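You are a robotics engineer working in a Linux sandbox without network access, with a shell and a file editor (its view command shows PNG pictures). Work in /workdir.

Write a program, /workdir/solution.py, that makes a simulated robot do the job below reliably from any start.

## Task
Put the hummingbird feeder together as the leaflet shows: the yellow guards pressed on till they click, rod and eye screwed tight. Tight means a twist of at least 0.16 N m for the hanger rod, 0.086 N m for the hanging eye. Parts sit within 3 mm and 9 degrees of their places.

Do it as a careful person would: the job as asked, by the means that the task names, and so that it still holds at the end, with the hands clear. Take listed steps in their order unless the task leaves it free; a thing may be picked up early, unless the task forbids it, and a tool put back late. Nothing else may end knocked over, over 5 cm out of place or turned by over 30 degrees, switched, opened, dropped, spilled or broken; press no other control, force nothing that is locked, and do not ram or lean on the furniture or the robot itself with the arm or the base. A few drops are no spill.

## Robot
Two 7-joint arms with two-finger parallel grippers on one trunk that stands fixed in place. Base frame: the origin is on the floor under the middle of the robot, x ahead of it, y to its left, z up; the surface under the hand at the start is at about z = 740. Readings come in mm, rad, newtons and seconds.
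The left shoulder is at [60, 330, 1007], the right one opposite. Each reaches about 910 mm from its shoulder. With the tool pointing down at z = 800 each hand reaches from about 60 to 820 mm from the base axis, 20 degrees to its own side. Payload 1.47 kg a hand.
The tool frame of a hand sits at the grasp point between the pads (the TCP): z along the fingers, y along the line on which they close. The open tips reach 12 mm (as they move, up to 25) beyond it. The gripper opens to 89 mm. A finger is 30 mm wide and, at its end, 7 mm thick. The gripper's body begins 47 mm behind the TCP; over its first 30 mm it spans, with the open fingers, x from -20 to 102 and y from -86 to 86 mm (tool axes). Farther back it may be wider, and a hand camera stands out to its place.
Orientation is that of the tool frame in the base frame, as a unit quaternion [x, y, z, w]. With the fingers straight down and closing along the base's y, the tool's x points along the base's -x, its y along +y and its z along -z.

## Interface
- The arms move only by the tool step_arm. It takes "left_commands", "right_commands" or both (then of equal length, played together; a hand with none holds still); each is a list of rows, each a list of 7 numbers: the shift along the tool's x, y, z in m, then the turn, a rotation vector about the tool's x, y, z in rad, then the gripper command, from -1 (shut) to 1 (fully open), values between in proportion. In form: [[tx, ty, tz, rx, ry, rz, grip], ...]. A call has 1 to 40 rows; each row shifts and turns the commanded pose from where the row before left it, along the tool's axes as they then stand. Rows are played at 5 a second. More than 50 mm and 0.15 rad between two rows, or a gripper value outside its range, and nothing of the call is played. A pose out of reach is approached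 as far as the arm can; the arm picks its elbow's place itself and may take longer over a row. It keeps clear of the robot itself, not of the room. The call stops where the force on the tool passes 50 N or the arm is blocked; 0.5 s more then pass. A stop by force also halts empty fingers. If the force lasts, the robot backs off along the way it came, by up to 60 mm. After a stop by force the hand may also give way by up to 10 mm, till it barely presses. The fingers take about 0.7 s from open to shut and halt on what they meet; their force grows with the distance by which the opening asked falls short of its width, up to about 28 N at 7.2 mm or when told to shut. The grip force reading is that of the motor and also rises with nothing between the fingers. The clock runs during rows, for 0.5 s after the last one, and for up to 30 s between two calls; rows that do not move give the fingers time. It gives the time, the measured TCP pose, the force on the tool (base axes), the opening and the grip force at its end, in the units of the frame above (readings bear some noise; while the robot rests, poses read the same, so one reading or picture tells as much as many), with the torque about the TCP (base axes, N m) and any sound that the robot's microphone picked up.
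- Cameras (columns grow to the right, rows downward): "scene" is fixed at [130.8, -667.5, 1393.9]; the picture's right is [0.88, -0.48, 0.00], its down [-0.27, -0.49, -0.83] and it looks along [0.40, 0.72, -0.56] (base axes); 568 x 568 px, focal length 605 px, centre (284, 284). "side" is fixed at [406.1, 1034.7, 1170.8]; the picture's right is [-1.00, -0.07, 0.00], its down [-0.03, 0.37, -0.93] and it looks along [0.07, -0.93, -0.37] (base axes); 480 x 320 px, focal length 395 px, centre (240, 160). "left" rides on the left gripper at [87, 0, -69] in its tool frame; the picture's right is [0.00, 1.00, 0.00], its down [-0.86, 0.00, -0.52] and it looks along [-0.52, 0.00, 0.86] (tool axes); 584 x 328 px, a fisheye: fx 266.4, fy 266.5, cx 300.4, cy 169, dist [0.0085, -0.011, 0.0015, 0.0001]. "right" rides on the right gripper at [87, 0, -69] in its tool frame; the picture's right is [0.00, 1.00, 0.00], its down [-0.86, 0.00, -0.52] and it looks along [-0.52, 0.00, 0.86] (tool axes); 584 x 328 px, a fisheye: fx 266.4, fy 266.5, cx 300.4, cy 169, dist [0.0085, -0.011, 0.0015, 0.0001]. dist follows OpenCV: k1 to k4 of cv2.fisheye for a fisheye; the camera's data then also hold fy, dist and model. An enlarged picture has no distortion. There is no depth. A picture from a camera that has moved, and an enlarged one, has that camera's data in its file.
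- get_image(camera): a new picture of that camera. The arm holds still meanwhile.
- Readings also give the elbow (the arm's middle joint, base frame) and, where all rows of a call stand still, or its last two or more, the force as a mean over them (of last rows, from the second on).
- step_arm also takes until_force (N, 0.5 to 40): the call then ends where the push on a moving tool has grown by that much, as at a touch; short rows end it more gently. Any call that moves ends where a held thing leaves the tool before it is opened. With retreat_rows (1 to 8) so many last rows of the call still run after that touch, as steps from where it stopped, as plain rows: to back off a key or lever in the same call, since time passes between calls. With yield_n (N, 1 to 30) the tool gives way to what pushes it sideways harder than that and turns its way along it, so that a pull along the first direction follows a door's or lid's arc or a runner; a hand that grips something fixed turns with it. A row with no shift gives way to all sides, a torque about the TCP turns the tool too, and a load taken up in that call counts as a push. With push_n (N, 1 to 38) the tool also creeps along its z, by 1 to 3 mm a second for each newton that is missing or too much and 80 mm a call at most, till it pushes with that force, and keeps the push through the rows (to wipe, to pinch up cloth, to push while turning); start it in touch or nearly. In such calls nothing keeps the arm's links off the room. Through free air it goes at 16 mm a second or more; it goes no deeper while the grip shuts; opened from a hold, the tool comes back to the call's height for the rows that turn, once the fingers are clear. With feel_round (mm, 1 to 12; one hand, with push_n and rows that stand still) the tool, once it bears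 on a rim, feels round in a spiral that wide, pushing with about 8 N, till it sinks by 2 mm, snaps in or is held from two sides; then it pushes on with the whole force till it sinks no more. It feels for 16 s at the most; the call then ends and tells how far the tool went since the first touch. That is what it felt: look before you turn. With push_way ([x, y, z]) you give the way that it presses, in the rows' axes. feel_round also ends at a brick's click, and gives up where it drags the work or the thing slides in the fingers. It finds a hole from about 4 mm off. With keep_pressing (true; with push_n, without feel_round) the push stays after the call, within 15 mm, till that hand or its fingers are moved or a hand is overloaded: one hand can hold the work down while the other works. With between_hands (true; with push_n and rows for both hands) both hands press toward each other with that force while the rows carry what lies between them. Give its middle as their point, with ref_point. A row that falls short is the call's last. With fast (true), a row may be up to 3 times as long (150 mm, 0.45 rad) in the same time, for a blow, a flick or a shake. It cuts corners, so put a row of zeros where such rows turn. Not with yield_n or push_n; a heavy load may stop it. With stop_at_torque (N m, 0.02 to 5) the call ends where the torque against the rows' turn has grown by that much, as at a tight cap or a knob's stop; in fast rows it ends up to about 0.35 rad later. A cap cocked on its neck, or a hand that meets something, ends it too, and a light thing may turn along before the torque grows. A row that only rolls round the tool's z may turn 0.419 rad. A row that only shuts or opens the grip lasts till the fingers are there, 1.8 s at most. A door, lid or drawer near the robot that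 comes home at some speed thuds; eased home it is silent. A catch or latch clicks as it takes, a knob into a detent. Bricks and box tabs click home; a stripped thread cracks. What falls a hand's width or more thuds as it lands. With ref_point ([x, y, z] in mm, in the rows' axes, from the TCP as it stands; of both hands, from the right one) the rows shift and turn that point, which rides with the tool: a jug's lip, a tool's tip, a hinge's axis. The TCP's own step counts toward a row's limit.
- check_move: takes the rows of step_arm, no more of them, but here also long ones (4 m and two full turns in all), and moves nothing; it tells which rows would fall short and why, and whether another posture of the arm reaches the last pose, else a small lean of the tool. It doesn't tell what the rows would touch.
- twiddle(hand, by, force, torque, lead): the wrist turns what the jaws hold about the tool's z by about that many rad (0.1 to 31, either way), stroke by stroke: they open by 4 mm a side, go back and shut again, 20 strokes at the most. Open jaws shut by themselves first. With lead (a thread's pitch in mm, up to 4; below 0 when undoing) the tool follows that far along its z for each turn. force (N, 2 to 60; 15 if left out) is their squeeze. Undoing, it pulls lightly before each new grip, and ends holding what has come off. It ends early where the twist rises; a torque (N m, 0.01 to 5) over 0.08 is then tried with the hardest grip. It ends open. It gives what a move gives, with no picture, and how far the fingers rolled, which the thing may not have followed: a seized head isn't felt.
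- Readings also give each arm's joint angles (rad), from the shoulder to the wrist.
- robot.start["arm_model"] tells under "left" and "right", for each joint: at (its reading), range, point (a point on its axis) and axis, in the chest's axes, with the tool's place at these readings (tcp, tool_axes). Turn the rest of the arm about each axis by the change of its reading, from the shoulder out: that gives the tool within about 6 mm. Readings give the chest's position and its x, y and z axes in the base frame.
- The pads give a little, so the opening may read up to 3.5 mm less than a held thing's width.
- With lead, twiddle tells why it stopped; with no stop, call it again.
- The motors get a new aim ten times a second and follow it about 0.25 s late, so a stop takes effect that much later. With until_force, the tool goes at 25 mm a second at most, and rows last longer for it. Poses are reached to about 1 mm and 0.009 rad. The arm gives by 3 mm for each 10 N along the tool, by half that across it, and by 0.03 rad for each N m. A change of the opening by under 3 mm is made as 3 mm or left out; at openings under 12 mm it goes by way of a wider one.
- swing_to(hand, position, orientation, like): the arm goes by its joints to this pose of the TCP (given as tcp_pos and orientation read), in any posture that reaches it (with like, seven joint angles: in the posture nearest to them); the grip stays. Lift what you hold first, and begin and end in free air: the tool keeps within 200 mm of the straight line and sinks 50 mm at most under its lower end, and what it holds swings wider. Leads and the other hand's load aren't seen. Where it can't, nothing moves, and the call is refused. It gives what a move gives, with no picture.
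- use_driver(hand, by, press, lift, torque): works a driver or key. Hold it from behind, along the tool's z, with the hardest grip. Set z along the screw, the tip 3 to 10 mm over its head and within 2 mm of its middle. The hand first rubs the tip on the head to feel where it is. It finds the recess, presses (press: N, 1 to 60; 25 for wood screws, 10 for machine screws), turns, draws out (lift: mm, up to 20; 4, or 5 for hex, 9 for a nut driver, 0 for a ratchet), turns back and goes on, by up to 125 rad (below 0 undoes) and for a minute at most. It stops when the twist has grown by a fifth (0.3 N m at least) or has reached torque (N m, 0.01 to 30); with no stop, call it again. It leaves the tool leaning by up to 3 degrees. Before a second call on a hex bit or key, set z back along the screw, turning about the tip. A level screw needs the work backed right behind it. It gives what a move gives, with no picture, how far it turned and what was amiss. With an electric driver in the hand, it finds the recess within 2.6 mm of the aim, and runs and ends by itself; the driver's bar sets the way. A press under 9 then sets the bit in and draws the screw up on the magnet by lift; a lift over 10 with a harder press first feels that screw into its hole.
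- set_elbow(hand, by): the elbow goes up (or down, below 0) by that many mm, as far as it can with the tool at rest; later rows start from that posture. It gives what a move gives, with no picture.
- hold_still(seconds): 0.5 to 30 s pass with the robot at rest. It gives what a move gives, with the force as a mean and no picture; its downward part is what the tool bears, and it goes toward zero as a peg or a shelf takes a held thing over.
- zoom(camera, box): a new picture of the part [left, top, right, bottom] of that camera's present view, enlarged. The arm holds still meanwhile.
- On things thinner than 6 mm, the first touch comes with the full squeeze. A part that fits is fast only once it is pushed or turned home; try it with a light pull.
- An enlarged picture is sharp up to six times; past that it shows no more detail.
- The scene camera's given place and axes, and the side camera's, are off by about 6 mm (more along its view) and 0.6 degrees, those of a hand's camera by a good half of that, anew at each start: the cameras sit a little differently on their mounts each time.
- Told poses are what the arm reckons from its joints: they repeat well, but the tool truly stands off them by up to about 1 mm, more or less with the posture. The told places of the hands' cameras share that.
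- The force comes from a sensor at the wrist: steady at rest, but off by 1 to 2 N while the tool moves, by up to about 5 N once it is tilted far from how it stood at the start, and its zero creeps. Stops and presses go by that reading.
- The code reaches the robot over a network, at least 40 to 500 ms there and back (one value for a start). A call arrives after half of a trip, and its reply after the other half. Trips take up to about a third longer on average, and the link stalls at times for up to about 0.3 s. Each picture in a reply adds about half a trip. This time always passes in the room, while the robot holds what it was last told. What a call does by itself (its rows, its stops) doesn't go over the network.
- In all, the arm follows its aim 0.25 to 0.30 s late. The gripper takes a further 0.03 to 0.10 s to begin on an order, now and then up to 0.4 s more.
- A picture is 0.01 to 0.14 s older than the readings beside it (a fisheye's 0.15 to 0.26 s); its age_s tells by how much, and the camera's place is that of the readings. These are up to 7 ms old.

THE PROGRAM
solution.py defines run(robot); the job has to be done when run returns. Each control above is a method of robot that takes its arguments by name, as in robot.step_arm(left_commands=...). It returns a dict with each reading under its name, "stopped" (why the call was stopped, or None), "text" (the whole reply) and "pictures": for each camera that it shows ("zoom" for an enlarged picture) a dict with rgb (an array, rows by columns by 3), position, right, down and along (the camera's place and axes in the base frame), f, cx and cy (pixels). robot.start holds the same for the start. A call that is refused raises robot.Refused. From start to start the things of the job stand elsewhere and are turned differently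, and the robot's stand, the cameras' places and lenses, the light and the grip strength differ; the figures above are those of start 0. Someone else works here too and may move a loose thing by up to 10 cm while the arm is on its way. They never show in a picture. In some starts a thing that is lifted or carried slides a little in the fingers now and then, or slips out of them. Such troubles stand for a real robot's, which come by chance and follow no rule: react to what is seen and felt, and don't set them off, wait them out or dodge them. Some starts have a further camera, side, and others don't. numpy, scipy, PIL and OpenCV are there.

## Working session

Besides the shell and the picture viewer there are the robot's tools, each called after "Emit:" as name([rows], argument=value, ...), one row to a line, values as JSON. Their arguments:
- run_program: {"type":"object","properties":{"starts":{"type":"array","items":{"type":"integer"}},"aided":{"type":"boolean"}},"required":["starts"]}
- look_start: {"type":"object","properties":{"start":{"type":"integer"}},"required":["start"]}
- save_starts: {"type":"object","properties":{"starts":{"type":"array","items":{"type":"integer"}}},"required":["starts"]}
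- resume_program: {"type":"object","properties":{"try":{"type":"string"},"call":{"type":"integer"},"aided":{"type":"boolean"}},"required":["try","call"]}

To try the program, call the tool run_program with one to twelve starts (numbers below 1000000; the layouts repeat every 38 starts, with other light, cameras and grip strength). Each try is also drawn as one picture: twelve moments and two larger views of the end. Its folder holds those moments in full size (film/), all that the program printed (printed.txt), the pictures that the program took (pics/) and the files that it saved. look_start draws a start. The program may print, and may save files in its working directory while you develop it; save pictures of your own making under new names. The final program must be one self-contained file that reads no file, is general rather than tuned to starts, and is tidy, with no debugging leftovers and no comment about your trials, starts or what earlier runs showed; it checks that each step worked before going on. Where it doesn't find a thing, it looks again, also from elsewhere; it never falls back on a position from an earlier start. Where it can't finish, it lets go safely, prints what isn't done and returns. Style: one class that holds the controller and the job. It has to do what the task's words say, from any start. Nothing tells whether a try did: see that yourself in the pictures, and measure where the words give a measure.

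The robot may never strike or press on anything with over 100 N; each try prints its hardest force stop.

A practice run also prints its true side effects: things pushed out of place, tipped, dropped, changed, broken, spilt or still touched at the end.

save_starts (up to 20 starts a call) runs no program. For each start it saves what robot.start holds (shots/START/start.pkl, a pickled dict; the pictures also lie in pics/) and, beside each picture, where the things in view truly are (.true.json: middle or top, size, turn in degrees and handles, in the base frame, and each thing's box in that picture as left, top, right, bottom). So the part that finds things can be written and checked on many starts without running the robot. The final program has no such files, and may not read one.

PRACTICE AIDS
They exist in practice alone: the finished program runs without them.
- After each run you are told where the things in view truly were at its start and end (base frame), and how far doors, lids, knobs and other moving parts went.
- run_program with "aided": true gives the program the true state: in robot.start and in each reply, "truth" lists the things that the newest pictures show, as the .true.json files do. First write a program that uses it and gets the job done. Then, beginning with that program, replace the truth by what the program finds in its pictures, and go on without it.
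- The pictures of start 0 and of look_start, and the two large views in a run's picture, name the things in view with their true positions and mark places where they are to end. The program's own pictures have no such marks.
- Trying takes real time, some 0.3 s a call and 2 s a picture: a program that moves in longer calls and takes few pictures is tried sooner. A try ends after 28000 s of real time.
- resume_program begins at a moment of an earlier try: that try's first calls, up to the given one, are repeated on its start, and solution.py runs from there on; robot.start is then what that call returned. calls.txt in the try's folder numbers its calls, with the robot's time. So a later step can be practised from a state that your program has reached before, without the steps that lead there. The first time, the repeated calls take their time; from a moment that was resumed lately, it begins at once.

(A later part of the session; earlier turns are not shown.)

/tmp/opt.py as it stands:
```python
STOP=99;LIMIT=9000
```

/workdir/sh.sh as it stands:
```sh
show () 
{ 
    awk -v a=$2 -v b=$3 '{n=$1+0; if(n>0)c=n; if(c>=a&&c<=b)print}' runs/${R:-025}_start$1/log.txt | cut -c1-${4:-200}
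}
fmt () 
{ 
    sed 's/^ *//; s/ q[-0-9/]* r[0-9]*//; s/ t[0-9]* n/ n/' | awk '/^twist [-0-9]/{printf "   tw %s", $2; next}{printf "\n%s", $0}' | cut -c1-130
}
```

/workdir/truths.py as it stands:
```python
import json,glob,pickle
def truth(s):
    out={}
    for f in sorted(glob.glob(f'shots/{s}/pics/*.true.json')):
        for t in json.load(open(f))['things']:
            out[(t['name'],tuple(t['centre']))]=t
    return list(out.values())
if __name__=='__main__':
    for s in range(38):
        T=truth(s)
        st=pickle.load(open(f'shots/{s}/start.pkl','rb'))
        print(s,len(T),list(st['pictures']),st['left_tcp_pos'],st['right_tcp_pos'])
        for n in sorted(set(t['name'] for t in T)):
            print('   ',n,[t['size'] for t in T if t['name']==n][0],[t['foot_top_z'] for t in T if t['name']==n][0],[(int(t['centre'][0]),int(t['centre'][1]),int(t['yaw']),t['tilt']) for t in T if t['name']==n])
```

```bash
cd /workdir; ls runs/029_start340 | head; ls runs/029_start340/ | grep -i "011[0-9]\|012[0-9]"; . ./sh.sh; export R=029; show 340 100 135 220; cat dev.py; cat mk.sh build.py
```

```text
calls.txt
f0011_id_moat.jpg
f0012_id_rod.jpg
f0013_id_flower.jpg
f0014_id_basin.jpg
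f0015_id_flower.jpg
f0016_id_flower.jpg
f0017_id_flower.jpg
f0018_id_eye.jpg
f0019_id_perch.jpg
f0112_id_perch.jpg
f0113_id_perch.jpg
f0117_id_perch.jpg
f0118_moat.jpg
f0127_id_moat.jpg
   100 identify ['guard'] True -> guard [ 793.96 -336.76    0.11] yaw -0 lean 0 q 0.81 guard [794.0, -337.0] y31.0 t0 z[ 0. 14.]
   101 identify ['guard'] True -> guard [ 601.35 -350.02    0.11] yaw -0 lean 0 q 0.80 guard [601.0, -350.0] y167.0 t0 z[ 0. 14.]
   102 identify ['guard'] True -> guard [570.32 -98.44   0.11] yaw -0 lean 0 q 0.85 guard [571.0, -99.0] y-93.0 t0 z[ 0. 14.]
   103 identify ['guard'] True -> guard [487.35 129.18   0.11] yaw 0 lean 0 q 0.58 guard [488.0, 129.0] y34.0 t0 z[ 0. 14.]
  104 R t179 n7  [ 378.5 -440.   249.1] e [-1.5  0.  -0.9] y0 q-20/1/-20 r293 F [0.3 0.  0.4] Mz 0.0 w 88.9 
  105 L t182 n9  [521.1 231.  231.5] e [-0.5  0.4 -0.1] y0 q35/-22/37 r295 F [ 0.  -0.3  0.3] Mz 0.0 w 88.9 
  > scan left
   107 identify ['cover'] True -> cover [683.11 321.06   0.  ] yaw 71 lean 0 q 0.84 cover [682.0, 322.0] y71.0 t0 z[ 0. 23.]
   108 identify ['perch', 'eye'] False -> perch [500.32 466.69  -0.09] yaw 146 lean 9 q 0.63 perch [488.0, 476.0] y146.0 t9 z[-6. 19.]
  109 L t188 n1  [521.1 231.  231.6] e [-0.5  0.4  0. ] y0 q35/-22/37 r305 F [-0.6  0.1  0.1] Mz 0.0 w 0.0 
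  110 L t190 n7  [431.  110.8 231.8] e [-0.6  0.2  0.2] y0 q40/-3/61 r307 F [-0.3 -0.   0. ] Mz 0.01 w 0.0 
  > scan left
   112 identify ['perch', 'eye'] True -> perch [480.71 370.35   0.  ] yaw 86 lean 0 q 0.64 perch [480.0, 384.0] y86.0 t0 z[ 0. 15.]
   113 identify ['perch', 'eye'] False -> perch [409.67 356.36   0.27] yaw 88 lean 4 q 0.47 perch [411.0, 370.0] y84.0 t0 z[ 0. 15.]
    mat [ 389.81 -410.36] [818.75 465.44] -0.38536071777343756 missing [] strays []
 ==== step 7 place_basin () call 113 cpu 45 real 316
 > shift moat@[515. -22.  -0.]
  > pick plan(left moat cost 5.1 yaw -15 pitch 0 h0 -> [511. 250.  29.] yaw -10 pitch 0)
   114 L t201 n1  [431.1 111.  231.7] e [-0.5  0.4  0.1] y0 q40/-3/61 r331 F [-0.   0.1  0.1] Mz 0.0 w 61.9 
   115 L t204 n9  [514.1 -21.9  98.9] e [-0.5  0.2  0.1] y-15 q40/-3/22 r334 F [-0.1 -0.3  0.2] Mz 0.0 w 61.9 
   > scan left
    117 identify ['perch', 'eye'] False -> perch [359.73 -27.6   -4.96] yaw -1 lean 9 q 0.48 
   118 fit moat [515.11 -23.03  -0.01] d [ 0.47 -0.95 -0.  ] yaw -0.1 (-0.1) lean 0.0 share 0.86 moat [515.0, -22.0] y-135.0 t0 z[ 0. 24.]
   118 fit moat [515.11 -23.03  -0.01] d [-0.  0. -0.] yaw -0.2 (-0.0) lean 0.0 share 0.87 moat [515.0, -22.0] y-135.0 t0 z[ 0. 24.]
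   118 fit moat [515.11 -23.01  23.99] d [-0.    0.02 -0.  ] yaw -0.2 (-0.0) lean 180.0 share 0.75 moat [515.0, -22.0] y-135.0 t0 z[ 0. 24.]
   119 L t209 n5  [514.6 -22.3  50.4] e [-0.5  0.7 -0.1] y-15 q40/-2/22 r346 F [-0.3  0.   0.4] Mz 0.01 w 61.9 
   120 L t211 n5 {'until_force': 5.0} [514.5 -22.4  28.5] e [-0.6  0.6 -0.3] y-15 q40/-2/22 r347 F [-0.6  0.   0.5] Mz 0.01 w 61.9 
   121 L t213 n1  [514.6 -22.4  28.8] e [-0.5  0.6  0. ] y-15 q40/-2/22 r350 F [-0.6  0.   0.5] Mz 0.01 w 50.0 
   122 L t214 n3  [514.3 -22.1  48.4] e [-0.8  0.9 -0.4] y-15 q40/-2/22 r352 F [-0.2 -0.1  0.1] Mz 0.0 w 50.0 
  > set_down left . inf
   123 L t217 n12  [510.6 251.1  44.1] e [-0.7  0.8  0.3] y-10 q19/-9/-3 r357 F [-0.2  0.   0.2] Mz 0.0 w 50.0 
   124 L t219 n7 {'until_force': 4.0} [511.  250.9  28.8] e [-0.3  0.6 12. ] y-10 q19/-9/-3 r360 F [-0.3  0.   0.9] Mz 0.01 w 50.0 stopped in row 6 (left hand): the force on the tool changed by as much as was asked
   125 L t221 n1  [511.  250.9  28.8] e [-0.3  0.6  0. ] y-10 q19/-9/-3 r362 F [-0.2 -0.2  0.6] Mz 0.0 w 61.9 
   126 L t223 n8  [510.6 250.6 136. ] e [-0.7  0.3 -0.1] y-10 q19/-9/-1 r365 F [-0.4 -0.2  0.4] Mz 0.0 w 61.9 
   127 identify ['moat'] True -> moat [511.54 250.64  -0.  ] yaw 0 lean 0 q 0.91 moat [511.0, 251.0] y-130.0 t0 z[ 0. 24.]
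 > shift basin@[645.  26.   0.] .
  > pick plan(left basin cost 2.2 yaw -30 pitch 0 h0 -> [540.  10.  65.] yaw -34 pitch 0)
   128 L t229 n1  [510.6 250.6 136. ] e [-0.7  0.3 -0.1] y-10 q19/-9/-1 r375 F [-0.2 -0.3  0.2] Mz 0.01 w 19.4 
   129 L t232 n9  [644.2  26.7 134.4] e [-0.8  0.5 -0.5] y-30 q27/0/-3 r378 F [ 0.1 -0.3  0.3] Mz 0.0 w 19.4 
   > scan left
   131 fit basin [645.51  26.13   0.01] d [ 0.48 -0.06 -0.  ] yaw -0.0 (+0.0) lean 0.0 share 0.82 basin [645.0, 27.0] y-90.0 t0 z[ 0. 68.]
   132 L t234 n4  [645.   27.2  98.7] e [-0.5  1.1 -0.4] y-30 q27/0/-3 r383 F [-0.4  0.1  0.5] Mz 0.01 w 19.4 
   133 L t236 n7 {'until_force': 5.0} [645.2  27.   64.6] e [-0.3  0.9 -0.3] y-30 q27/0/-3 r385 F [0.  0.2 0.4] Mz 0.0 w 19.4 
   134 L t238 n1  [645.2  26.8  64.9] e [-0.3  0.7 -0. ] y-30 q27/0/-3 r387 F [-0.1  0.1  0.5] Mz -0.01 w 7.9 
   135 L t239 n3  [645.2  27.3  84.7] e [-0.3  1.2 -0.2] y-30 q27/0/-3 r389 F [-0.4 -0.1 -1.1] Mz 0.01 w 7.9 
  > set_down left . 3
# ======== development harness (not part of the final program)
import time, pickle, os, re, traceback, builtins
np.set_printoptions(precision=2, suppress=True, linewidth=220)
_LOG = open('log.txt', 'w'); _S = Record(n=0, depth=0, truth=None, job=None, fits=0, cpu=0)
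def log(*a): builtins.print(' ' * _S.depth, *a, file=_LOG, flush=True)
def print(*a): log('PRINT', *a, traceback.format_exc()[-900:] if 'Error' in traceback.format_exc() else ''); builtins.print('[%d]' % _S.n, *a)
_NAMES = dict(basin='feeder basin', cover='feeder cover', flower='port flower', guard='bee guard', perch='feeder perch', rod='hanger rod', moat='ant moat')
class _Robot:
    def __init__(s, r): s._r = r; s.start = r.start; s.Refused = r.Refused
    def __getattr__(s, name):
        def call(**k):
            _S.n += 1
            if time.time() - _S.t0 > globals().get('LIMIT', 6500): log('REAL TIME ABORT'); builtins.print('abort'); raise KeyboardInterrupt
            try: L = getattr(s._r, name)(**k)
            except s.Refused as e: log(_S.n, 'REFUSED', name, e); raise
            if L.get('truth'): _S.truth = L['truth']
            if name == 'step_arm':
                h = 'left' if 'left_commands' in k else 'right'; rows = k.pop(h + '_commands'); J = _S.job
                extra = ' '.join(x for x in L['text'].split('\n') if not x.startswith(('left_', 'right_', 'chest', 'time', 'left joints', 'right joints')))
                P = np.array(L[h + '_tcp_pos']) - UP * J.floor[h]
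                log(_S.n, h[0].upper(), 't%.0f' % L['time_s'], 'n%d' % len(rows), k or '', P.round(1), 'e', (P - J.aim[h][:3, 3]).round(1), 'y%.0f' % tool_yaw(J.aim[h]), 'q%.0f/%.0f/%.0f' % tuple(np.degrees(np.take(L[h + '_joint angles'], [0, 2, 6]))), 'r%.0f' % (time.time() - _S.t0), 'F', np.round(L.get(h + '_mean force', L[h + '_contact_force']), 1), 'Mz', L[h + '_moment'][2], 'w', L[h + '_gripper_width'], re.sub(r'; the commanded.*', '', extra)[:260])
            if name == 'swing_to': log(_S.n, 'swing', k['hand'], L[k['hand'] + '_joint angles'], L['stopped'])
            return L
        return call
def _truth_near(P):
    T = [t for t in _S.truth or [] if apart(t['centre'], P) < 30]
    return ' | '.join('%s %s y%s t%s z%s' % (t['name'].split()[1], t['centre'][:2], t['yaw'], t['tilt'], np.array(t['foot_top_z']) - 746) for t in sorted(T, key=lambda t: apart(t['centre'], P))[:3])
def _draw(view, solids, T, name):
    im = view.rgb[:, :, ::-1].copy(); back = np.linalg.inv(T)
    p, t = visible_edges(solids, carry(back, view.T[:3, 3]), 1.5, placed(view.screens, back))
    for u in project(view, carry(T, p)):
        if np.all(np.abs(u) < 5000): cv2.circle(im, (int(u[0] * 16), int(u[1] * 16)), 16, (0, 255, 255), -1, cv2.LINE_AA, 4)
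    cv2.imwrite('f%04d_%s.jpg' % (_S.n, name), im, [1, 80])
_refine, _identify = refine, identify
def refine(view, solids, frames, span, spread, *a):
    T, share = _refine(view, solids, frames, span, spread, *a)
    if not _S.fits:
        T0 = frames[len(frames) // 2]; name = next((k for k in KINDS if KINDS[k].solids is solids), 'load' if a else 'feeder')
        log(_S.n, 'fit', name, T[:3, 3], 'd', T[:3, 3] - T0[:3, 3], 'yaw %.1f (%+.1f) lean %.1f share %.2f' % (bearing(T[:, 0]), wrap(bearing(T[:, 0]) - bearing(T0[:, 0])), lean(T), share), _truth_near(T[:3, 3] * [1, 1, 1])); _draw(view, solids, T, name)
    return T, share
def identify(view, masks, kinds, ray, ground, level):
    _S.fits = 1; kind, T, q = _identify(view, masks, kinds, ray, ground, level); _S.fits = 0
    if kind: log(_S.n, 'identify', kinds, level, '->', kind, T[:3, 3], 'yaw %.0f lean %.0f q %.2f' % (bearing(T[:, 0]), lean(T), q), _truth_near(T[:3, 3])); _draw(view, KINDS[kind].solids, T, 'id_' + kind)
    else: log(_S.n, 'identify', kinds, 'nothing', view.T[:3, 3] - ray * view.T[2, 3] / ray[2]); cv2.imwrite('f%04d_none.jpg' % _S.n, view.rgb[:, :, ::-1])
    return kind, T, q
def _short(a):
    if isinstance(a, Record):
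        if hasattr(a, 'grip'): T = a.part.T @ a.grip.hold; return 'plan(%s %s cost %.1f yaw %.0f pitch %.0f h%d -> %s yaw %.0f pitch %.0f)' % (a.hand, a.part.kind, a.cost, tool_yaw(T), np.degrees(np.arcsin(T[2, 0])), getattr(a.grip, 'handle', -1), a.end[:3, 3].round(), tool_yaw(a.end), np.degrees(np.arcsin(a.end[2, 0])))
        if hasattr(a, 'T'): return '%s@%s' % (a.kind, a.T[:3, 3].round())
    return a if isinstance(a, (str, int, float)) else '.'
def _trace(name):
    f = getattr(FeederJob, name)
    def g(self, *a, **k):
        log('>', name, *map(_short, a)); _S.depth += 1
        try: return f(self, *a, **k)
        finally: _S.depth -= 1
    setattr(FeederJob, name, g)
for _n in 'straighten survey scan touch_mat calibrate pick set_down shift make_room put_on check_seat click screw_down tighten_rod tighten_eye twist_tight look_at_feeder inspect recover let_go'.split(): _trace(_n)
_twist = FeederJob.twist_felt
def _tw(self, hand, part):
    v = _twist(self, hand, part); log('      twist %.3f' % v); return v
FeederJob.twist_felt = _tw
_persist, _steps = FeederJob.persist, FeederJob.steps
def _checkpoint(self, step, *a):
    _S.step += 1
    log('==== step', _S.step, step.__name__, a, 'call', _S.n, 'cpu %.0f' % time.process_time(), 'real %.0f' % (time.time() - _S.t0))
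    pickle.dump((_S.n, {k: v for k, v in vars(self).items() if k not in ('robot', 'last', 'troubles')}), open('state%02d.pkl' % _S.step, 'wb'))
    if _S.step > globals().get('STOP', 99): raise KeyboardInterrupt
    _persist(self, step, *a)
    if step.__name__ == 'g': log('   mount', [(m[:3, 3], np.degrees(Rotation.from_matrix(m[:3, :3]).as_rotvec())) for m in self.mount.values() if m is not None], self.floor)
    if step.__name__ == 'look_round': log('   mat', self.mat.middle - self.mat.half, self.mat.middle + self.mat.half, bearing(self.mat.axes[:, 0]), 'missing', self.missing(), 'strays', self.strays)
FeederJob.persist = _checkpoint
def run(robot):
    _S.t0 = time.time(); _S.step = 0; r = _Robot(robot)
    try:
        if globals().get('RESUME'):
            job = _S.job = FeederJob.__new__(FeederJob); _S.n, state = pickle.load(open('/workdir/runs/%s/state%02d.pkl' % RESUME, 'rb'))
            vars(job).update(state); job.robot = r; job.troubles = (Setback, r.Refused, ValueError, cv2.error); job.last = robot.start if 'left_tcp_pos' in robot.start else robot.hold_still(seconds=.5)
            _S.step = RESUME[1] - 1; job.unwind = lambda hand: None; job.steps = lambda: list(_steps(job))[RESUME[1] - 1:]
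        else: job = _S.job = FeederJob(r)
        if 'hook' in globals(): hook(job)
        job.run()
        if 'after' in globals(): after(job)
    except KeyboardInterrupt: pass
    except Exception: log(traceback.format_exc()); builtins.print(traceback.format_exc()[-200:])
    log('==== end call', _S.n, 'cpu %.0f' % time.process_time(), 'real %.0f' % (time.time() - _S.t0))
#!/bin/bash
# usage: mk.sh 'python statements'
cd /workdir; echo "$1" > /tmp/opt.py; python3 build.py dev.py /tmp/opt.py; python3 -m py_compile solution.py && echo built
import glob,sys
src='\n\n'.join(open(f).read().rstrip('\n')+'\n' for f in sorted(glob.glob('/workdir/src/*.py')))
for f in sys.argv[1:]: src+='\n\n'+open(f).read()
open('/workdir/solution.py','w').write(src)
```

View /workdir/runs/029_start340/f0117_id_perch.jpg

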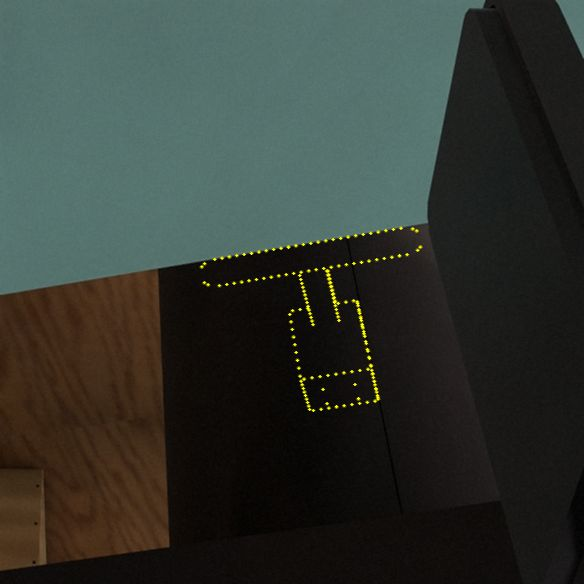

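```bash
cd /workdir; grep -h "identify" runs/02[2589]_start*/log.txt | grep -- "->" | awk '{for(i=1;i<=NF;i++) if($i=="q"){q=$(i+1); t=(NF>i+1)?"truth":"none"; b=int(q*10)/10; c[t" "b]++}} END{for(k in c)print k,c[k]}' | sort; grep "identify" runs/02[2589]_start*/log.txt | grep -- "->" | awk '{for(i=1;i<=NF;i++) if($i=="q"){if(NF==i+1 && $(i+1)>=0.3)print}}' | cut -c1-170 | head -40
```

```text
none 0 201
none 0.1 41
none 0.2 9
none 0.3 9
none 0.4 21
none 0.5 33
none 0.6 40
none 0.7 29
none 0.8 18
truth 0 39
truth 0.1 44
truth 0.2 61
truth 0.3 30
truth 0.4 67
truth 0.5 200
truth 0.6 413
truth 0.7 402
truth 0.8 555
truth 0.9 159
runs/022_start0/log.txt:   18 identify ['perch', 'eye'] True -> eye [464.88  68.6   10.6 ] yaw 124 lean 90 q 0.71 
runs/022_start0/log.txt:   83 identify ['perch', 'eye'] True -> eye [467.31  67.39  10.52] yaw 124 lean 90 q 0.74 
runs/022_start0/log.txt:   129 identify ['eye'] True -> eye [470.93 241.15   0.11] yaw 75 lean 0 q 0.66 
runs/022_start2/log.txt:   19 identify ['perch', 'eye'] True -> eye [ 697.74 -227.65   10.6 ] yaw -96 lean 90 q 0.80 
runs/022_start2/log.txt:   102 identify ['perch', 'eye'] True -> eye [ 699.19 -227.83   10.62] yaw -96 lean 90 q 0.80 
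runs/022_start2/log.txt:   712 identify ['eye'] True -> eye [ 625.98 -187.08    0.11] yaw 89 lean 0 q 0.40 
runs/022_start20/log.txt:   29 identify ['perch', 'eye'] True -> eye [ 465.04 -105.56   10.6 ] yaw -9 lean 90 q 0.31 
runs/022_start20/log.txt:   98 identify ['perch', 'eye'] True -> eye [ 467.85 -102.45   10.59] yaw -4 lean 90 q 0.80 
runs/022_start20/log.txt:   722 identify ['eye'] True -> eye [ 450.77 -142.34    0.11] yaw 147 lean 0 q 0.53 
runs/022_start26/log.txt:   19 identify ['perch', 'eye'] True -> eye [ 553.11 -185.24   10.6 ] yaw 104 lean 90 q 0.81 
runs/022_start26/log.txt:   84 identify ['perch', 'eye'] True -> eye [ 553.2  -184.79   10.56] yaw 104 lean 90 q 0.81 
runs/022_start26/log.txt:   756 identify ['eye'] True -> eye [ 600.8  -202.53    0.11] yaw 76 lean 0 q 0.75 
runs/022_start26/log.txt:    780 identify ['eye'] True -> eye [ 517.9  -228.58    0.11] yaw 13 lean 0 q 0.50 
runs/022_start28/log.txt:   18 identify ['perch', 'eye'] True -> eye [523.26 -92.31  10.6 ] yaw 57 lean 90 q 0.77 
runs/022_start28/log.txt:   92 identify ['perch', 'eye'] True -> eye [519.03 -95.23  10.63] yaw 57 lean 90 q 0.80 
runs/022_start28/log.txt:   131 identify ['eye'] True -> eye [ 589.67 -296.29    0.11] yaw 74 lean 0 q 0.56 
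runs/022_start29/log.txt:   20 identify ['perch', 'eye'] True -> eye [ 364.79 -306.68   10.6 ] yaw 33 lean 90 q 0.54 
runs/022_start29/log.txt:   117 identify ['perch', 'eye'] True -> eye [ 366.05 -308.49   10.63] yaw 34 lean 90 q 0.50 
runs/022_start29/log.txt:   722 identify ['eye'] True -> eye [ 554.77 -186.37    0.11] yaw 137 lean 0 q 0.49 
runs/022_start3/log.txt:   21 identify ['perch', 'eye'] True -> eye [ 438.58 -343.07   10.6 ] yaw -177 lean 90 q 0.64 
runs/022_start3/log.txt:   87 identify ['perch', 'eye'] True -> eye [ 441.36 -339.78   10.55] yaw -176 lean 90 q 0.77 
runs/022_start3/log.txt:   678 identify ['eye'] True -> eye [ 554.67 -190.81    0.11] yaw 75 lean 0 q 0.49 
runs/022_start34/log.txt:   30 identify ['perch', 'eye'] True -> eye [452.63 -74.37  10.6 ] yaw 121 lean 90 q 0.52 
runs/022_start34/log.txt:   107 identify ['perch', 'eye'] True -> eye [449.44 -74.01  10.57] yaw 121 lean 90 q 0.50 
runs/022_start34/log.txt:   137 identify ['eye'] True -> eye [489.63 212.46   0.11] yaw 75 lean 0 q 0.59 
runs/022_start35/log.txt:   21 identify ['perch', 'eye'] True -> eye [ 470.09 -191.37   10.6 ] yaw -173 lean 90 q 0.70 
runs/022_start37/log.txt:   16 identify ['perch', 'eye'] True -> eye [ 762.08 -219.19   10.6 ] yaw 129 lean 90 q 0.76 
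runs/022_start37/log.txt:   81 identify ['perch', 'eye'] True -> eye [ 763.53 -223.65   10.62] yaw 129 lean 90 q 0.76 
runs/022_start37/log.txt:   748 identify ['eye'] True -> eye [ 533.42 -215.17   10.61] yaw 101 lean 90 q 0.40 
runs/022_start37/log.txt:   760 identify ['eye'] True -> eye [ 546.93 -211.83    0.11] yaw 77 lean 0 q 0.64 
runs/022_start4/log.txt:   19 identify ['perch', 'eye'] True -> eye [723.05 -39.9   10.6 ] yaw 119 lean 90 q 0.62 
runs/022_start4/log.txt:   81 identify ['perch', 'eye'] True -> eye [713.34 -43.44  10.53] yaw 120 lean 90 q 0.58 
runs/022_start4/log.txt:   659 identify ['eye'] True -> eye [ 452.13 -205.89   10.59] yaw 111 lean 90 q 0.53 
runs/022_start4/log.txt:   673 identify ['eye'] True -> eye [ 464.06 -200.1     0.11] yaw 77 lean 0 q 0.71 
runs/022_start7/log.txt:   19 identify ['perch', 'eye'] True -> eye [407.4   45.38  10.6 ] yaw 70 lean 90 q 0.65 
runs/022_start7/log.txt:   91 identify ['perch', 'eye'] True -> eye [409.12  45.23  10.53] yaw 69 lean 90 q 0.68 
runs/022_start7/log.txt:    135 identify ['perch', 'eye'] True -> eye [388.29 143.63  10.56] yaw 49 lean 90 q 0.34 
runs/022_start7/log.txt:   653 identify ['eye'] True -> eye [473.13 152.22   0.11] yaw 132 lean 0 q 0.63 
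runs/022_start7/log.txt:    679 identify ['eye'] True -> eye [449.65 150.29   0.11] yaw 155 lean 0 q 0.54 
runs/025_start122/log.txt:   21 identify ['perch', 'eye'] True -> eye [434.46  80.86  10.6 ] yaw 67 lean 90 q 0.73 
```

```bash
cd /workdir; grep "identify" runs/02[2589]_start*/log.txt | grep -- "->" | grep -v -- "-> eye" | awk '{for(i=1;i<=NF;i++) if($i=="q"){if(NF==i+1 && $(i+1)>=0.3)print}}' | cut -c1-170 | head -40; echo; grep "identify" runs/02[2589]_start*/log.txt | grep -- "-> eye" | awk '{for(i=1;i<=NF;i++) if($i=="q"){if($(i+1)>=0.3 && ($(i+1)<0.45 || $0 ~ /False/))print}}' | cut -c1-190 | head -40; cat mock.py | head -120
```

```text
runs/025_start136/log.txt:    108 identify ['perch', 'eye'] False -> perch [312.15 -13.92  -0.17] yaw 1 lean 2 q 0.38 
runs/029_start340/log.txt:    117 identify ['perch', 'eye'] False -> perch [359.73 -27.6   -4.96] yaw -1 lean 9 q 0.48 

runs/022_start2/log.txt:   712 identify ['eye'] True -> eye [ 625.98 -187.08    0.11] yaw 89 lean 0 q 0.40 
runs/022_start20/log.txt:   29 identify ['perch', 'eye'] True -> eye [ 465.04 -105.56   10.6 ] yaw -9 lean 90 q 0.31 
runs/022_start37/log.txt:   748 identify ['eye'] True -> eye [ 533.42 -215.17   10.61] yaw 101 lean 90 q 0.40 
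runs/022_start7/log.txt:    135 identify ['perch', 'eye'] True -> eye [388.29 143.63  10.56] yaw 49 lean 90 q 0.34 
runs/025_start127/log.txt:   772 identify ['eye'] True -> eye [ 549.64 -205.24    0.11] yaw 133 lean 0 q 0.36 
runs/025_start129/log.txt:   645 identify ['eye'] True -> eye [ 482.43 -167.35    0.11] yaw 146 lean 0 q 0.41 
runs/025_start130/log.txt:   687 identify ['eye'] True -> eye [ 553.03 -191.77    0.11] yaw 137 lean 0 q 0.43 
runs/025_start131/log.txt:   17 identify ['perch', 'eye'] False -> eye [ 583.38 -488.37   10.6 ] yaw -23 lean 90 q 0.69 
runs/025_start131/log.txt:   84 identify ['perch', 'eye'] False -> eye [ 584.67 -485.34   11.29] yaw -23 lean 90 q 0.78 
runs/025_start132/log.txt:    757 identify ['eye'] True -> eye [ 334.86 -310.28   10.6 ] yaw 53 lean 89 q 0.39 
runs/025_start132/log.txt:    791 identify ['eye'] True -> eye [ 331.19 -310.12   10.6 ] yaw 52 lean 89 q 0.37 
runs/025_start132/log.txt:    824 identify ['eye'] False -> eye [ 339.37 -439.59   11.02] yaw 10 lean 90 q 0.43 
runs/025_start135/log.txt:   27 identify ['perch', 'eye'] True -> eye [ 453.17 -113.86   10.6 ] yaw -79 lean 90 q 0.40 
runs/025_start135/log.txt:   116 identify ['perch', 'eye'] True -> eye [ 453.25 -108.91   10.57] yaw -80 lean 90 q 0.36 
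runs/025_start135/log.txt:   732 identify ['eye'] True -> eye [ 510.39 -182.54    0.11] yaw 137 lean 0 q 0.42 
runs/028_start204/log.txt:    697 identify ['eye'] True -> eye [ 745.57 -156.97   10.55] yaw -100 lean 89 q 0.42 
runs/028_start225/log.txt:   702 identify ['eye'] True -> eye [ 450.27 -183.6     0.11] yaw 84 lean 0 q 0.41 
runs/029_start304/log.txt:   87 identify ['perch', 'eye'] False -> eye [413.64  75.74  10.86] yaw 107 lean 89 q 0.39 
runs/029_start313/log.txt:   772 identify ['eye'] True -> eye [ 566.71 -201.14   10.61] yaw -78 lean 90 q 0.34 
runs/029_start314/log.txt:   667 identify ['eye'] True -> eye [ 598.81 -190.31    0.11] yaw 87 lean 0 q 0.42 
runs/029_start327/log.txt:   133 identify ['eye'] True -> eye [580.62 250.88   0.11] yaw 77 lean 0 q 0.43 
# kinematic dry run of the planner on the true layouts
from lib import *
from truths import truth
import sys,time,traceback
np.set_printoptions(precision=1,suppress=True,linewidth=200)
N={'feeder basin':'basin','feeder cover':'cover','port flower':'flower','bee guard':'guard','feeder perch':'perch','hanger rod':'rod','ant moat':'moat'}
class R:
    class Refused(Exception): pass
def matrect(s):
    st=pickle.load(open(f'shots/{s}/start.pkl','rb')); P=[]
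    for h,p in st['pictures'].items():
        if h=='side' or (s==32 and h=='right'): continue
        v=make_view(p,np.array(p['position'])-UP*746,np.eye(4)); r,g,b=v.rgb.reshape(-1,3).T+4.; t=(g>1.15*r)&(b>1.05*r)&(g>40); c=np.median([r[t],g[t],b[t]],axis=1) if t.mean()>.05 else None
        if c is None: continue
        m=cv2.morphologyEx((colour_masks(v,c)['mat']&(sight(v,all_pixels(v))[...,2]<-.4)).astype(np.uint8),cv2.MORPH_OPEN,np.ones((5,5)))
        _,l,t,_=cv2.connectedComponentsWithStats(m); P.append(on_level(v,all_pixels(v)[l==1+t[1:,4].argmax()],0)[:,:2])
    lo,hi=np.percentile(P[-1] if len(P)<2 else np.vstack(P),[.3,99.7],axis=0); return lo,hi
class M(FeederJob):
    def follow(s,h,poses,**k):
        for T in poses:
            d=np.linalg.inv(s.aim[h])@T; r=Rotation.from_matrix(d[:3,:3]).as_rotvec()
            assert np.linalg.norm(d[:3,3])<=50 and np.linalg.norm(r)<=(.15 if np.hypot(*r[:2])>1e-4 else .419),(d,r)
            s.aim[h]=T
            w=T[:3,3]-247*T[:3,2]-s.shoulder[h]; a=w@T[:3,2]; s.maxs=max(s.maxs,np.hypot(a,np.linalg.norm(w-a*T[:3,2])-76))
            if s.mat is not None: s.minl=min(s.minl,s.leaflet_gap(s.bulk(h,T)))
        s.t+=len(poses)*.2+.7; s.n+=1; L=s.last=dict(s.last); L[h+'_tcp_pos']=T[:3,3]+[0,0,746]; L[h+'_orientation']=Rotation.from_matrix(T[:3,:3]).as_quat()
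        if s.opening[h]: L[h+'_gripper_width']=s.opening[h]
        if s.turning: L[h+'_moment']=np.array(L[h+'_moment'])+[0,0,.04] if not s.opening[h] else np.zeros(3)
        if 'stop_at_torque' in k: s.k+=1; return s.k%10 in (0,9)
        return False
    def close_on(s,h,p,w): s.set_jaws(h,0.); s.last[h+'_gripper_width']=w
    def press(s,h,f,until=None): s.heard='snap'; s.last[h+'_gripper_width']=0; s.t+=8
    def look_round(s): pass
    def cramp(s,h): return 0
    def grip_from_above(s,h,p): s.thr=THREADS[p.kind].width; z=FeederJob.grip_from_above(s,h,p); s.thr=0; return z
    def width(s,h): return getattr(s,'thr',0) if getattr(s,'thr',0) and not s.opening[h] else FeederJob.width(s,h)
    def touch_mat(s,h): pass
    def calibrate(s,h): pass
    def scan(s,h): pass
    def zoom(s,h,p,r):
        c=s.pose(h)@s.lens[h]; u=project(s.wide[h],p,c)
        if not in_picture(s.wide[h],u,10): s.note.append('OUT OF VIEW %s'%u)
        s.pics+=1; return None
    def check_side(self, *a): pass
    def locate(s,v,p,span): return p.T
    def locate_feeder(s,h,p,r,*a,**k): s.zoom(h,p,r)
    def locate_load(s,h,lifted): s.pics+=1
    def twist_tight(s,h,p): s.turning=1; r=FeederJob.twist_tight(s,h,p); s.turning=0; return r
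    def plan_tightening(s,rod):
        F=s.feeder; cs=[]
        for a in range(0,90,10):
            s.set_feeder(swung(F,F[:3,3],a))
            try: cs.append(FeederJob.plan_tightening(s,rod).cost)
            except Setback: cs.append(99)
        s.set_feeder(F); s.note.append('tight%.0f'%max(cs)); return FeederJob.plan_tightening(s,rod)
    def release(s,h,w):
        if s.held[h]: s.rel=s.carried(h)
        FeederJob.release(s,h,w)
    def examine(s,h,kinds,place):
        s.zoom(h,place,1); T=s.rel
        if lean(T)<40: T=frame([*T[:2,3],0],turn('z',bearing(T[:,0])))
        else: T=resting(kinds[0],T[:3,:3],carry(T,KINDS[kinds[0]].middle),0)
        p=Record(kind=kinds[0],T=T,seat=None,level=True); s.parts.append(p); return p
    def pick(s,p):
        T=p.part.T@p.grip.hold
        if p.seat is None: s.note.append('%s(%.0f>%.0f c%.0f)'%(p.part.kind,np.degrees(np.arcsin(T[2,0])),np.degrees(np.arcsin(p.end[2,0])),p.cost))
        return FeederJob.pick(s,p)
    def recover(s): s.note.append('RECOVER'); s.let_go()
import os
if os.environ.get("FAULT"):
    import random
    def faulty(name,p,forget=False):
        f=getattr(M,name)
        def g(s,*a,**k):
            if random.random()<p:
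                if forget: s.forget(a[1])
                raise Setback("fault in "+name)
            return f(s,*a,**k)
        setattr(M,name,g)
    faulty("check_seat",.3); faulty("screw_down",.5,True); faulty("reach_round",.25); M.survey=lambda s:None
for s in map(int,sys.argv[1:]) if sys.argv[1:] else range(38):
    r=R(); r.start=pickle.load(open(f'shots/{s}/start.pkl','rb')); j=M(r); j.t=j.n=j.k=j.pics=j.turning=j.maxs=0; j.minl=99; j.note=[]; t0=time.time()
    lo,hi=matrect(s); hi[0]=min(hi[0],lo[0]+440); j.mat=Record(middle=(lo+hi)/2,half=(hi-lo)/2,axes=np.eye(2))
    for t in truth(s):
        k=N[t['name']]; A=turn('z',t['yaw']+(30 if k=='flower' else 0))@(LYING if t['tilt']>60 else turn('x',t['tilt']))
        j.parts.append(Record(kind=k,T=resting(k,A,np.array(t['centre']),-6 if t['tilt'] else 0),seat=None,level=not t['tilt'] or t['tilt']>60))
    rng=np.random.default_rng(s)
    while 1:
        p=np.array([*rng.uniform(lo+30,hi-30),0]); T=resting('eye',turn('z',rng.uniform(0,360))@LYING,p,0)
        if gaps(columns('eye',T),j.standing())[0].min()>20 and p[1]<200: break
    j.parts.append(Record(kind='eye',T=T,seat=None,level=True))
    out=[]; print=lambda x:out.append(x)
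    try: j.run()
    except Exception: out.append(traceback.format_exc()[-700:])
    del print
    print(s,'mat',lo.round(),hi.round(),'site',j.site[:2].round() if j.site is not None else None,'t%.0f n%d p%d cpu%.0f reach%.0f leaf%.0f'%(j.t,j.n,j.pics,time.time()-t0,j.maxs,j.minl),' '.join(j.note),[o for o in out if 'put together' not in o][:3] or '',flush=True)
```

```bash
cd /workdir; . ./sh.sh; export R=029; a=$(grep -n "==== step 22" runs/029_start331/log.txt | sed 's/.*call \([0-9]*\).*/\1/'); b=$(grep -n "==== step 23" runs/029_start331/log.txt | sed 's/.*call \([0-9]*\).*/\1/'); show 331 $((a+10)) $b 330 | sed 's/ q[-0-9/]* r[0-9]*//' | cut -c1-300; cat /tmp/stats.py | head -40
```

```text
  769 R t1363 n18  [540.6 -48.4 226.2] e [ 0.2 -0.9 -0.6] y57 F [ 1.   1.  -0.6] Mz -0.02 w 49.6 
  770 fit load [545.15 -41.53 213.36] d [-0.26 -0.43  0.  ] yaw -3.2 (-0.0) lean 0.2 share 0.98 moat [545.0, -41.0] y83.0 t0 z[199. 223.] | cover [557.0, -20.0] y-66.0 t0 z[36. 60.] | basin [558.0, -20.0] y36.0 t0 z[ 0. 68.]
  771 fit feeder [558.48 -20.2    0.  ] d [-0.47 -0.84 -0.  ] yaw 26.3 (-0.0) lean 0.0 share 0.85 basin [558.0, -20.0] y36.0 t0 z[ 0. 68.] | rod [558.0, -20.0] y114.0 t0 z[ 56. 185.] | cover [557.0, -20.0] y-66.0 t0 z[36. 60.]
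  772 R t1365 n2  [554.4 -27.6 226. ] e [ 0.6 -0.6 -0.8] y57 F [ 1.2  0.8 -0.7] Mz -0.02 w 49.6 
  773 R t1367 n3  [554.  -27.7 217.6] e [ 0.2 -0.7 -0.2] y57 F [ 1.2  0.9 -0.6] Mz -0.02 w 49.6 
  774 R t1368 n2  [554.1 -27.7 217.7] e [ 0.4 -1.2 -0.2] y57 F [ 1.2  0.8 -0.5] Mz -0.02 w 49.6 
  775 R t1369 n2  [553.8 -26.6 217.5] e [ 0.2 -0.6 -0.5] y57 F [ 1.2  0.8 -0.6] Mz -0.02 w 49.6 
  776 R t1371 n20 {'until_force': 4.0} [554.4 -26.7 212.1] e [ 0.8 -0.7 34.1] y57 F [0.6 0.4 0.1] Mz -0.02 w 49.6 stopped in row 6 (right hand): the force on the tool changed by as much as was asked
  777 R t1373 n18 {'until_force': 8.0} [553.8 -26.7 211.6] e [ 0.2 -0.7 33.8] y57 F [ 0.8  0.  -0.9] Mz -0.02 w 49.6 stopped in row 5 (right hand): the force on the tool changed by as much as was asked
  778 R t1374 n3  [553.8 -27.1 223.3] e [ 0.2 -1.1  0.5] y57 F [ 1.3  1.  -0.6] Mz -0.02 w 49.6 
  779 R t1376 n4  [540.6 -48.4 226.9] e [ 0.4 -0.5  0.1] y57 F [ 0.9  0.8 -0.6] Mz -0.03 w 49.6 
  780 fit load [545.14 -41.55 214.05] d [ 0.01 -0.01 -0.  ] yaw -3.2 (-0.0) lean 0.3 share 0.98 moat [545.0, -41.0] y83.0 t0 z[199. 224.] | cover [557.0, -20.0] y-66.0 t0 z[36. 60.] | basin [558.0, -20.0] y36.0 t0 z[ 0. 68.]
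  781 fit feeder [558.79 -20.     0.  ] d [ 0.32  0.21 -0.  ] yaw 26.3 (+0.0) lean 0.0 share 0.88 basin [558.0, -20.0] y36.0 t0 z[ 0. 68.] | rod [558.0, -20.0] y114.0 t0 z[ 56. 185.] | cover [557.0, -20.0] y-66.0 t0 z[36. 60.]
  782 R t1379 n3  [554.4 -27.3 226.6] e [ 0.2 -0.5 -0.2] y57 F [ 1.   0.7 -0.5] Mz -0.02 w 49.6 
  783 R t1380 n3  [554.7 -27.3 218.2] e [ 0.5 -0.5  0.4] y57 F [ 1.2  1.  -0.6] Mz -0.02 w 49.6 
  784 R t1381 n2  [554.7 -27.3 218.2] e [ 0.9 -0.9  0.7] y57 F [ 1.1  0.9 -0.7] Mz -0.02 w 49.6 
  785 R t1382 n2  [553.4 -26.3 217.4] e [ 0.  -0.3  0.1] y57 F [ 1.   0.7 -0.9] Mz -0.01 w 49.6 
  786 R t1384 n20 {'until_force': 4.0} [554.  -26.3 212. ] e [ 0.6 -0.3 34.7] y57 F [0.8 0.2 0. ] Mz -0.01 w 49.6 stopped in row 6 (right hand): the force on the tool changed by as much as was asked
  787 R t1386 n18 {'until_force': 8.0} [554.3 -26.3 212. ] e [ 0.9 -0.3 34.2] y57 F [0.5 0.3 0.1] Mz -0.01 w 49.6 stopped in row 5 (right hand): the force on the tool changed by as much as was asked
  788 R t1390 n3 {'push_n': 8, 'feel_round': 4} [554.7 -27.9 202.3] e [ 1.3 -1.9 -9.7] y57 F [-0.7 -0.2  5.2] Mz -0.01 w 49.6 the right tool went since the first touch: [-0.1, -1.8, -9.7] stopped in row 3 (right hand): it sank and bears again, or is held from two sides
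  789 R t1392 n4  [554.8 -28.2 222.6] e [ 0.1 -0.3 -0.2] y57 F [ 1.2  0.7 -0.7] Mz -0.01 w 49.6 
  790 R t1394 n4  [540.7 -47.3 226.3] e [ 0.2  0.4 -0.5] y57 F [ 1.   0.5 -0.4] Mz -0.02 w 49.6 
  791 fit load [545.27 -40.5  213.43] d [-0.01 -0.   -0.  ] yaw -3.7 (+0.0) lean 0.3 share 0.98 moat [545.0, -40.0] y82.0 t0 z[199. 223.] | cover [557.0, -20.0] y-66.0 t0 z[36. 60.] | basin [558.0, -20.0] y36.0 t0 z[ 0. 68.]
  792 fit feeder [558.99 -20.01   0.  ] d [ 0.2  -0.01 -0.  ] yaw 26.3 (+0.0) lean 0.0 share 0.85 basin [558.0, -20.0] y36.0 t0 z[ 0. 68.] | rod [558.0, -20.0] y114.0 t0 z[ 56. 185.] | cover [557.0, -20.0] y-66.0 t0 z[36. 60.]
  793 R t1396 n3  [555.2 -26.7 226.5] e [ 0.8  0.1 -0.3] y57 F [ 1.3  0.9 -0.6] Mz -0.02 w 49.6 
  794 R t1397 n3  [554.5 -26.9 217.4] e [ 0.1 -0.1 -0.4] y57 F [ 1.2  0.8 -0.8] Mz -0.02 w 49.6 
  795 R t1399 n20 {'until_force': 4.0} [555.  -26.7 212. ] e [ 0.6  0.1 34.2] y57 F [0.8 0.6 0.1] Mz -0.02 w 49.6 stopped in row 6 (right hand): the force on the tool changed by as much as was asked
  796 R t1401 n18 {'until_force': 8.0} [554.9 -26.7 211.9] e [ 0.5  0.1 34.1] y57 F [0.1 0.3 0.3] Mz -0.02 w 49.6 stopped in row 5 (right hand): the force on the tool changed by as much as was asked
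  797 R t1405 n3 {'push_n': 8, 'feel_round': 4} [555.2 -27.6 202.3] e [ 0.8 -0.8 -9.6] y57 F [-0.8 -0.2  5.3] Mz -0.02 w 49.6 the right tool went since the first touch: [-0.3, -1.2, -9.6] stopped in row 3 (right hand): it sank and bears again, or is held from two sides
  798 R t1407 n4  [555.4 -27.8 222.6] e [ 0.2 -0.2 -0.2] y57 F [ 1.3  0.7 -0.7] Mz -0.03 w 49.6 
  799 R t1409 n4  [540.4 -47.3 226.3] e [-0.3  0.4 -0.5] y57 F [ 1.   0.4 -0.8] Mz -0.03 w 49.6 
  800 fit load [544.95 -40.58 213.39] d [-0.01 -0.01  0.  ] yaw -3.6 (-0.0) lean 0.3 share 0.98 moat [545.0, -40.0] y82.0 t0 z[199. 223.] | cover [558.0, -20.0] y-66.0 t0 z[36. 60.] | basin [559.0, -20.0] y36.0 t0 z[ 0. 68.]
  801 fit feeder [559.09 -19.98   0.  ] d [ 0.09  0.03 -0.  ] yaw 26.3 (+0.0) lean 0.0 share 0.83 basin [559.0, -20.0] y36.0 t0 z[ 0. 68.] | rod [559.0, -20.0] y114.0 t0 z[ 56. 185.] | cover [558.0, -20.0] y-66.0 t0 z[36. 60.]
  802 R t1411 n3  [554.8 -26.7 226.1] e [ 0.3  0.  -0.7] y57 F [ 1.   0.6 -0.8] Mz -0.03 w 49.6 
  803 R t1412 n3  [554.  -26.6 217.7] e [-0.5  0.1 -0.1] y57 F [ 1.2  0.8 -0.7] Mz -0.02 w 49.6 
  804 R t1414 n2  [555.3 -26.3 217.6] e [ 0.5  0.6 -0.3] y57 F [ 1.   0.8 -0.6] Mz -0.03 w 49.6 
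  805 R t1415 n2  [554.  -27.4 217.4] e [-0.2 -0.2 -0.6] y57 F [ 1.   0.9 -0.6] Mz -0.02 w 49.6 
  806 R t1420 n20 {'until_force': 4.0} [554.8 -27.1 178.3] e [0.6 0.1 0.3] y57 F [1.  0.7 0.3] Mz -0.02 w 49.6 
 807 R t1422 n1  [554.5 -27.3 177.8] e [ 0.3 -0.1 -0.2] y57 F [0.9 0.7 0.3] Mz -0.02 w 61.7 
 808 R t1424 n6  [554.2 -27.4 247.5] e [-0.  -0.2 -0.5] y57 F [ 0.9  0.6 -0.4] Mz -0.02 w 61.7 
 > check_seat right moat@[559. -20. 152.]
  809 fit feeder [559.49 -19.46   0.  ] d [ 0.4   0.53 -0.  ] yaw 26.3 (+0.0) lean 0.0 share 0.60 basin [559.0, -20.0] y36.0 t0 z[ 0. 68.] | moat [559.0, -20.0] y82.0 t0 z[151. 175.] | rod [559.0, -20.0] y114.0 t0 z[ 56. 185.]
  810 fit moat [559.54 -19.5  151.7 ] d [ 0.05 -0.04 -0.  ] yaw -3.7 (+0.0) lean 0.0 share 0.69 basin [559.0, -20.0] y36.0 t0 z[ 0. 68.] | moat [559.0, -20.0] y82.0 t0 z[151. 175.] | rod [559.0, -20.0] y114.0 t0 z[ 56. 185.]
 ==== step 23 screw_on ('eye',) call 810 cpu 124 real 4100
 > shift eye@[802. 129.  11.]
  > pick plan(left eye cost 15.6 yaw 8 pitch 54 h1 -> [558. 175.  31.] yaw -17 pitch -18)
import re,glob,sys,collections
pat=sys.argv[1]
C=collections.Counter(); N=collections.Counter(); S=collections.Counter()
for f in sorted(glob.glob('/workdir/runs/%s_start*/log.txt'%pat)):
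    kind=None;n=0;inn=False
    for l in open(f):
        m=re.search(r'> pick plan\(\w+ (\w+)',l)
        if m: kind=m[1]
        if '> put_on' in l: inn=True;n=0;N[kind]+=1
        elif re.search(r'> |PRINT|====',l) and inn:
            inn=False
            if n>1: C[kind,n]+=1; print(f.split('/')[-2],kind,n,last)
        if inn and 'fit feeder' in l: n+=1; last=l.split()[0]
        m=re.search(r'PRINT (Setback.*?\.)',l)
        if m: S[m[1]]+=1
print(N,C)
for k,v in S.most_common(): print(v,k)
```

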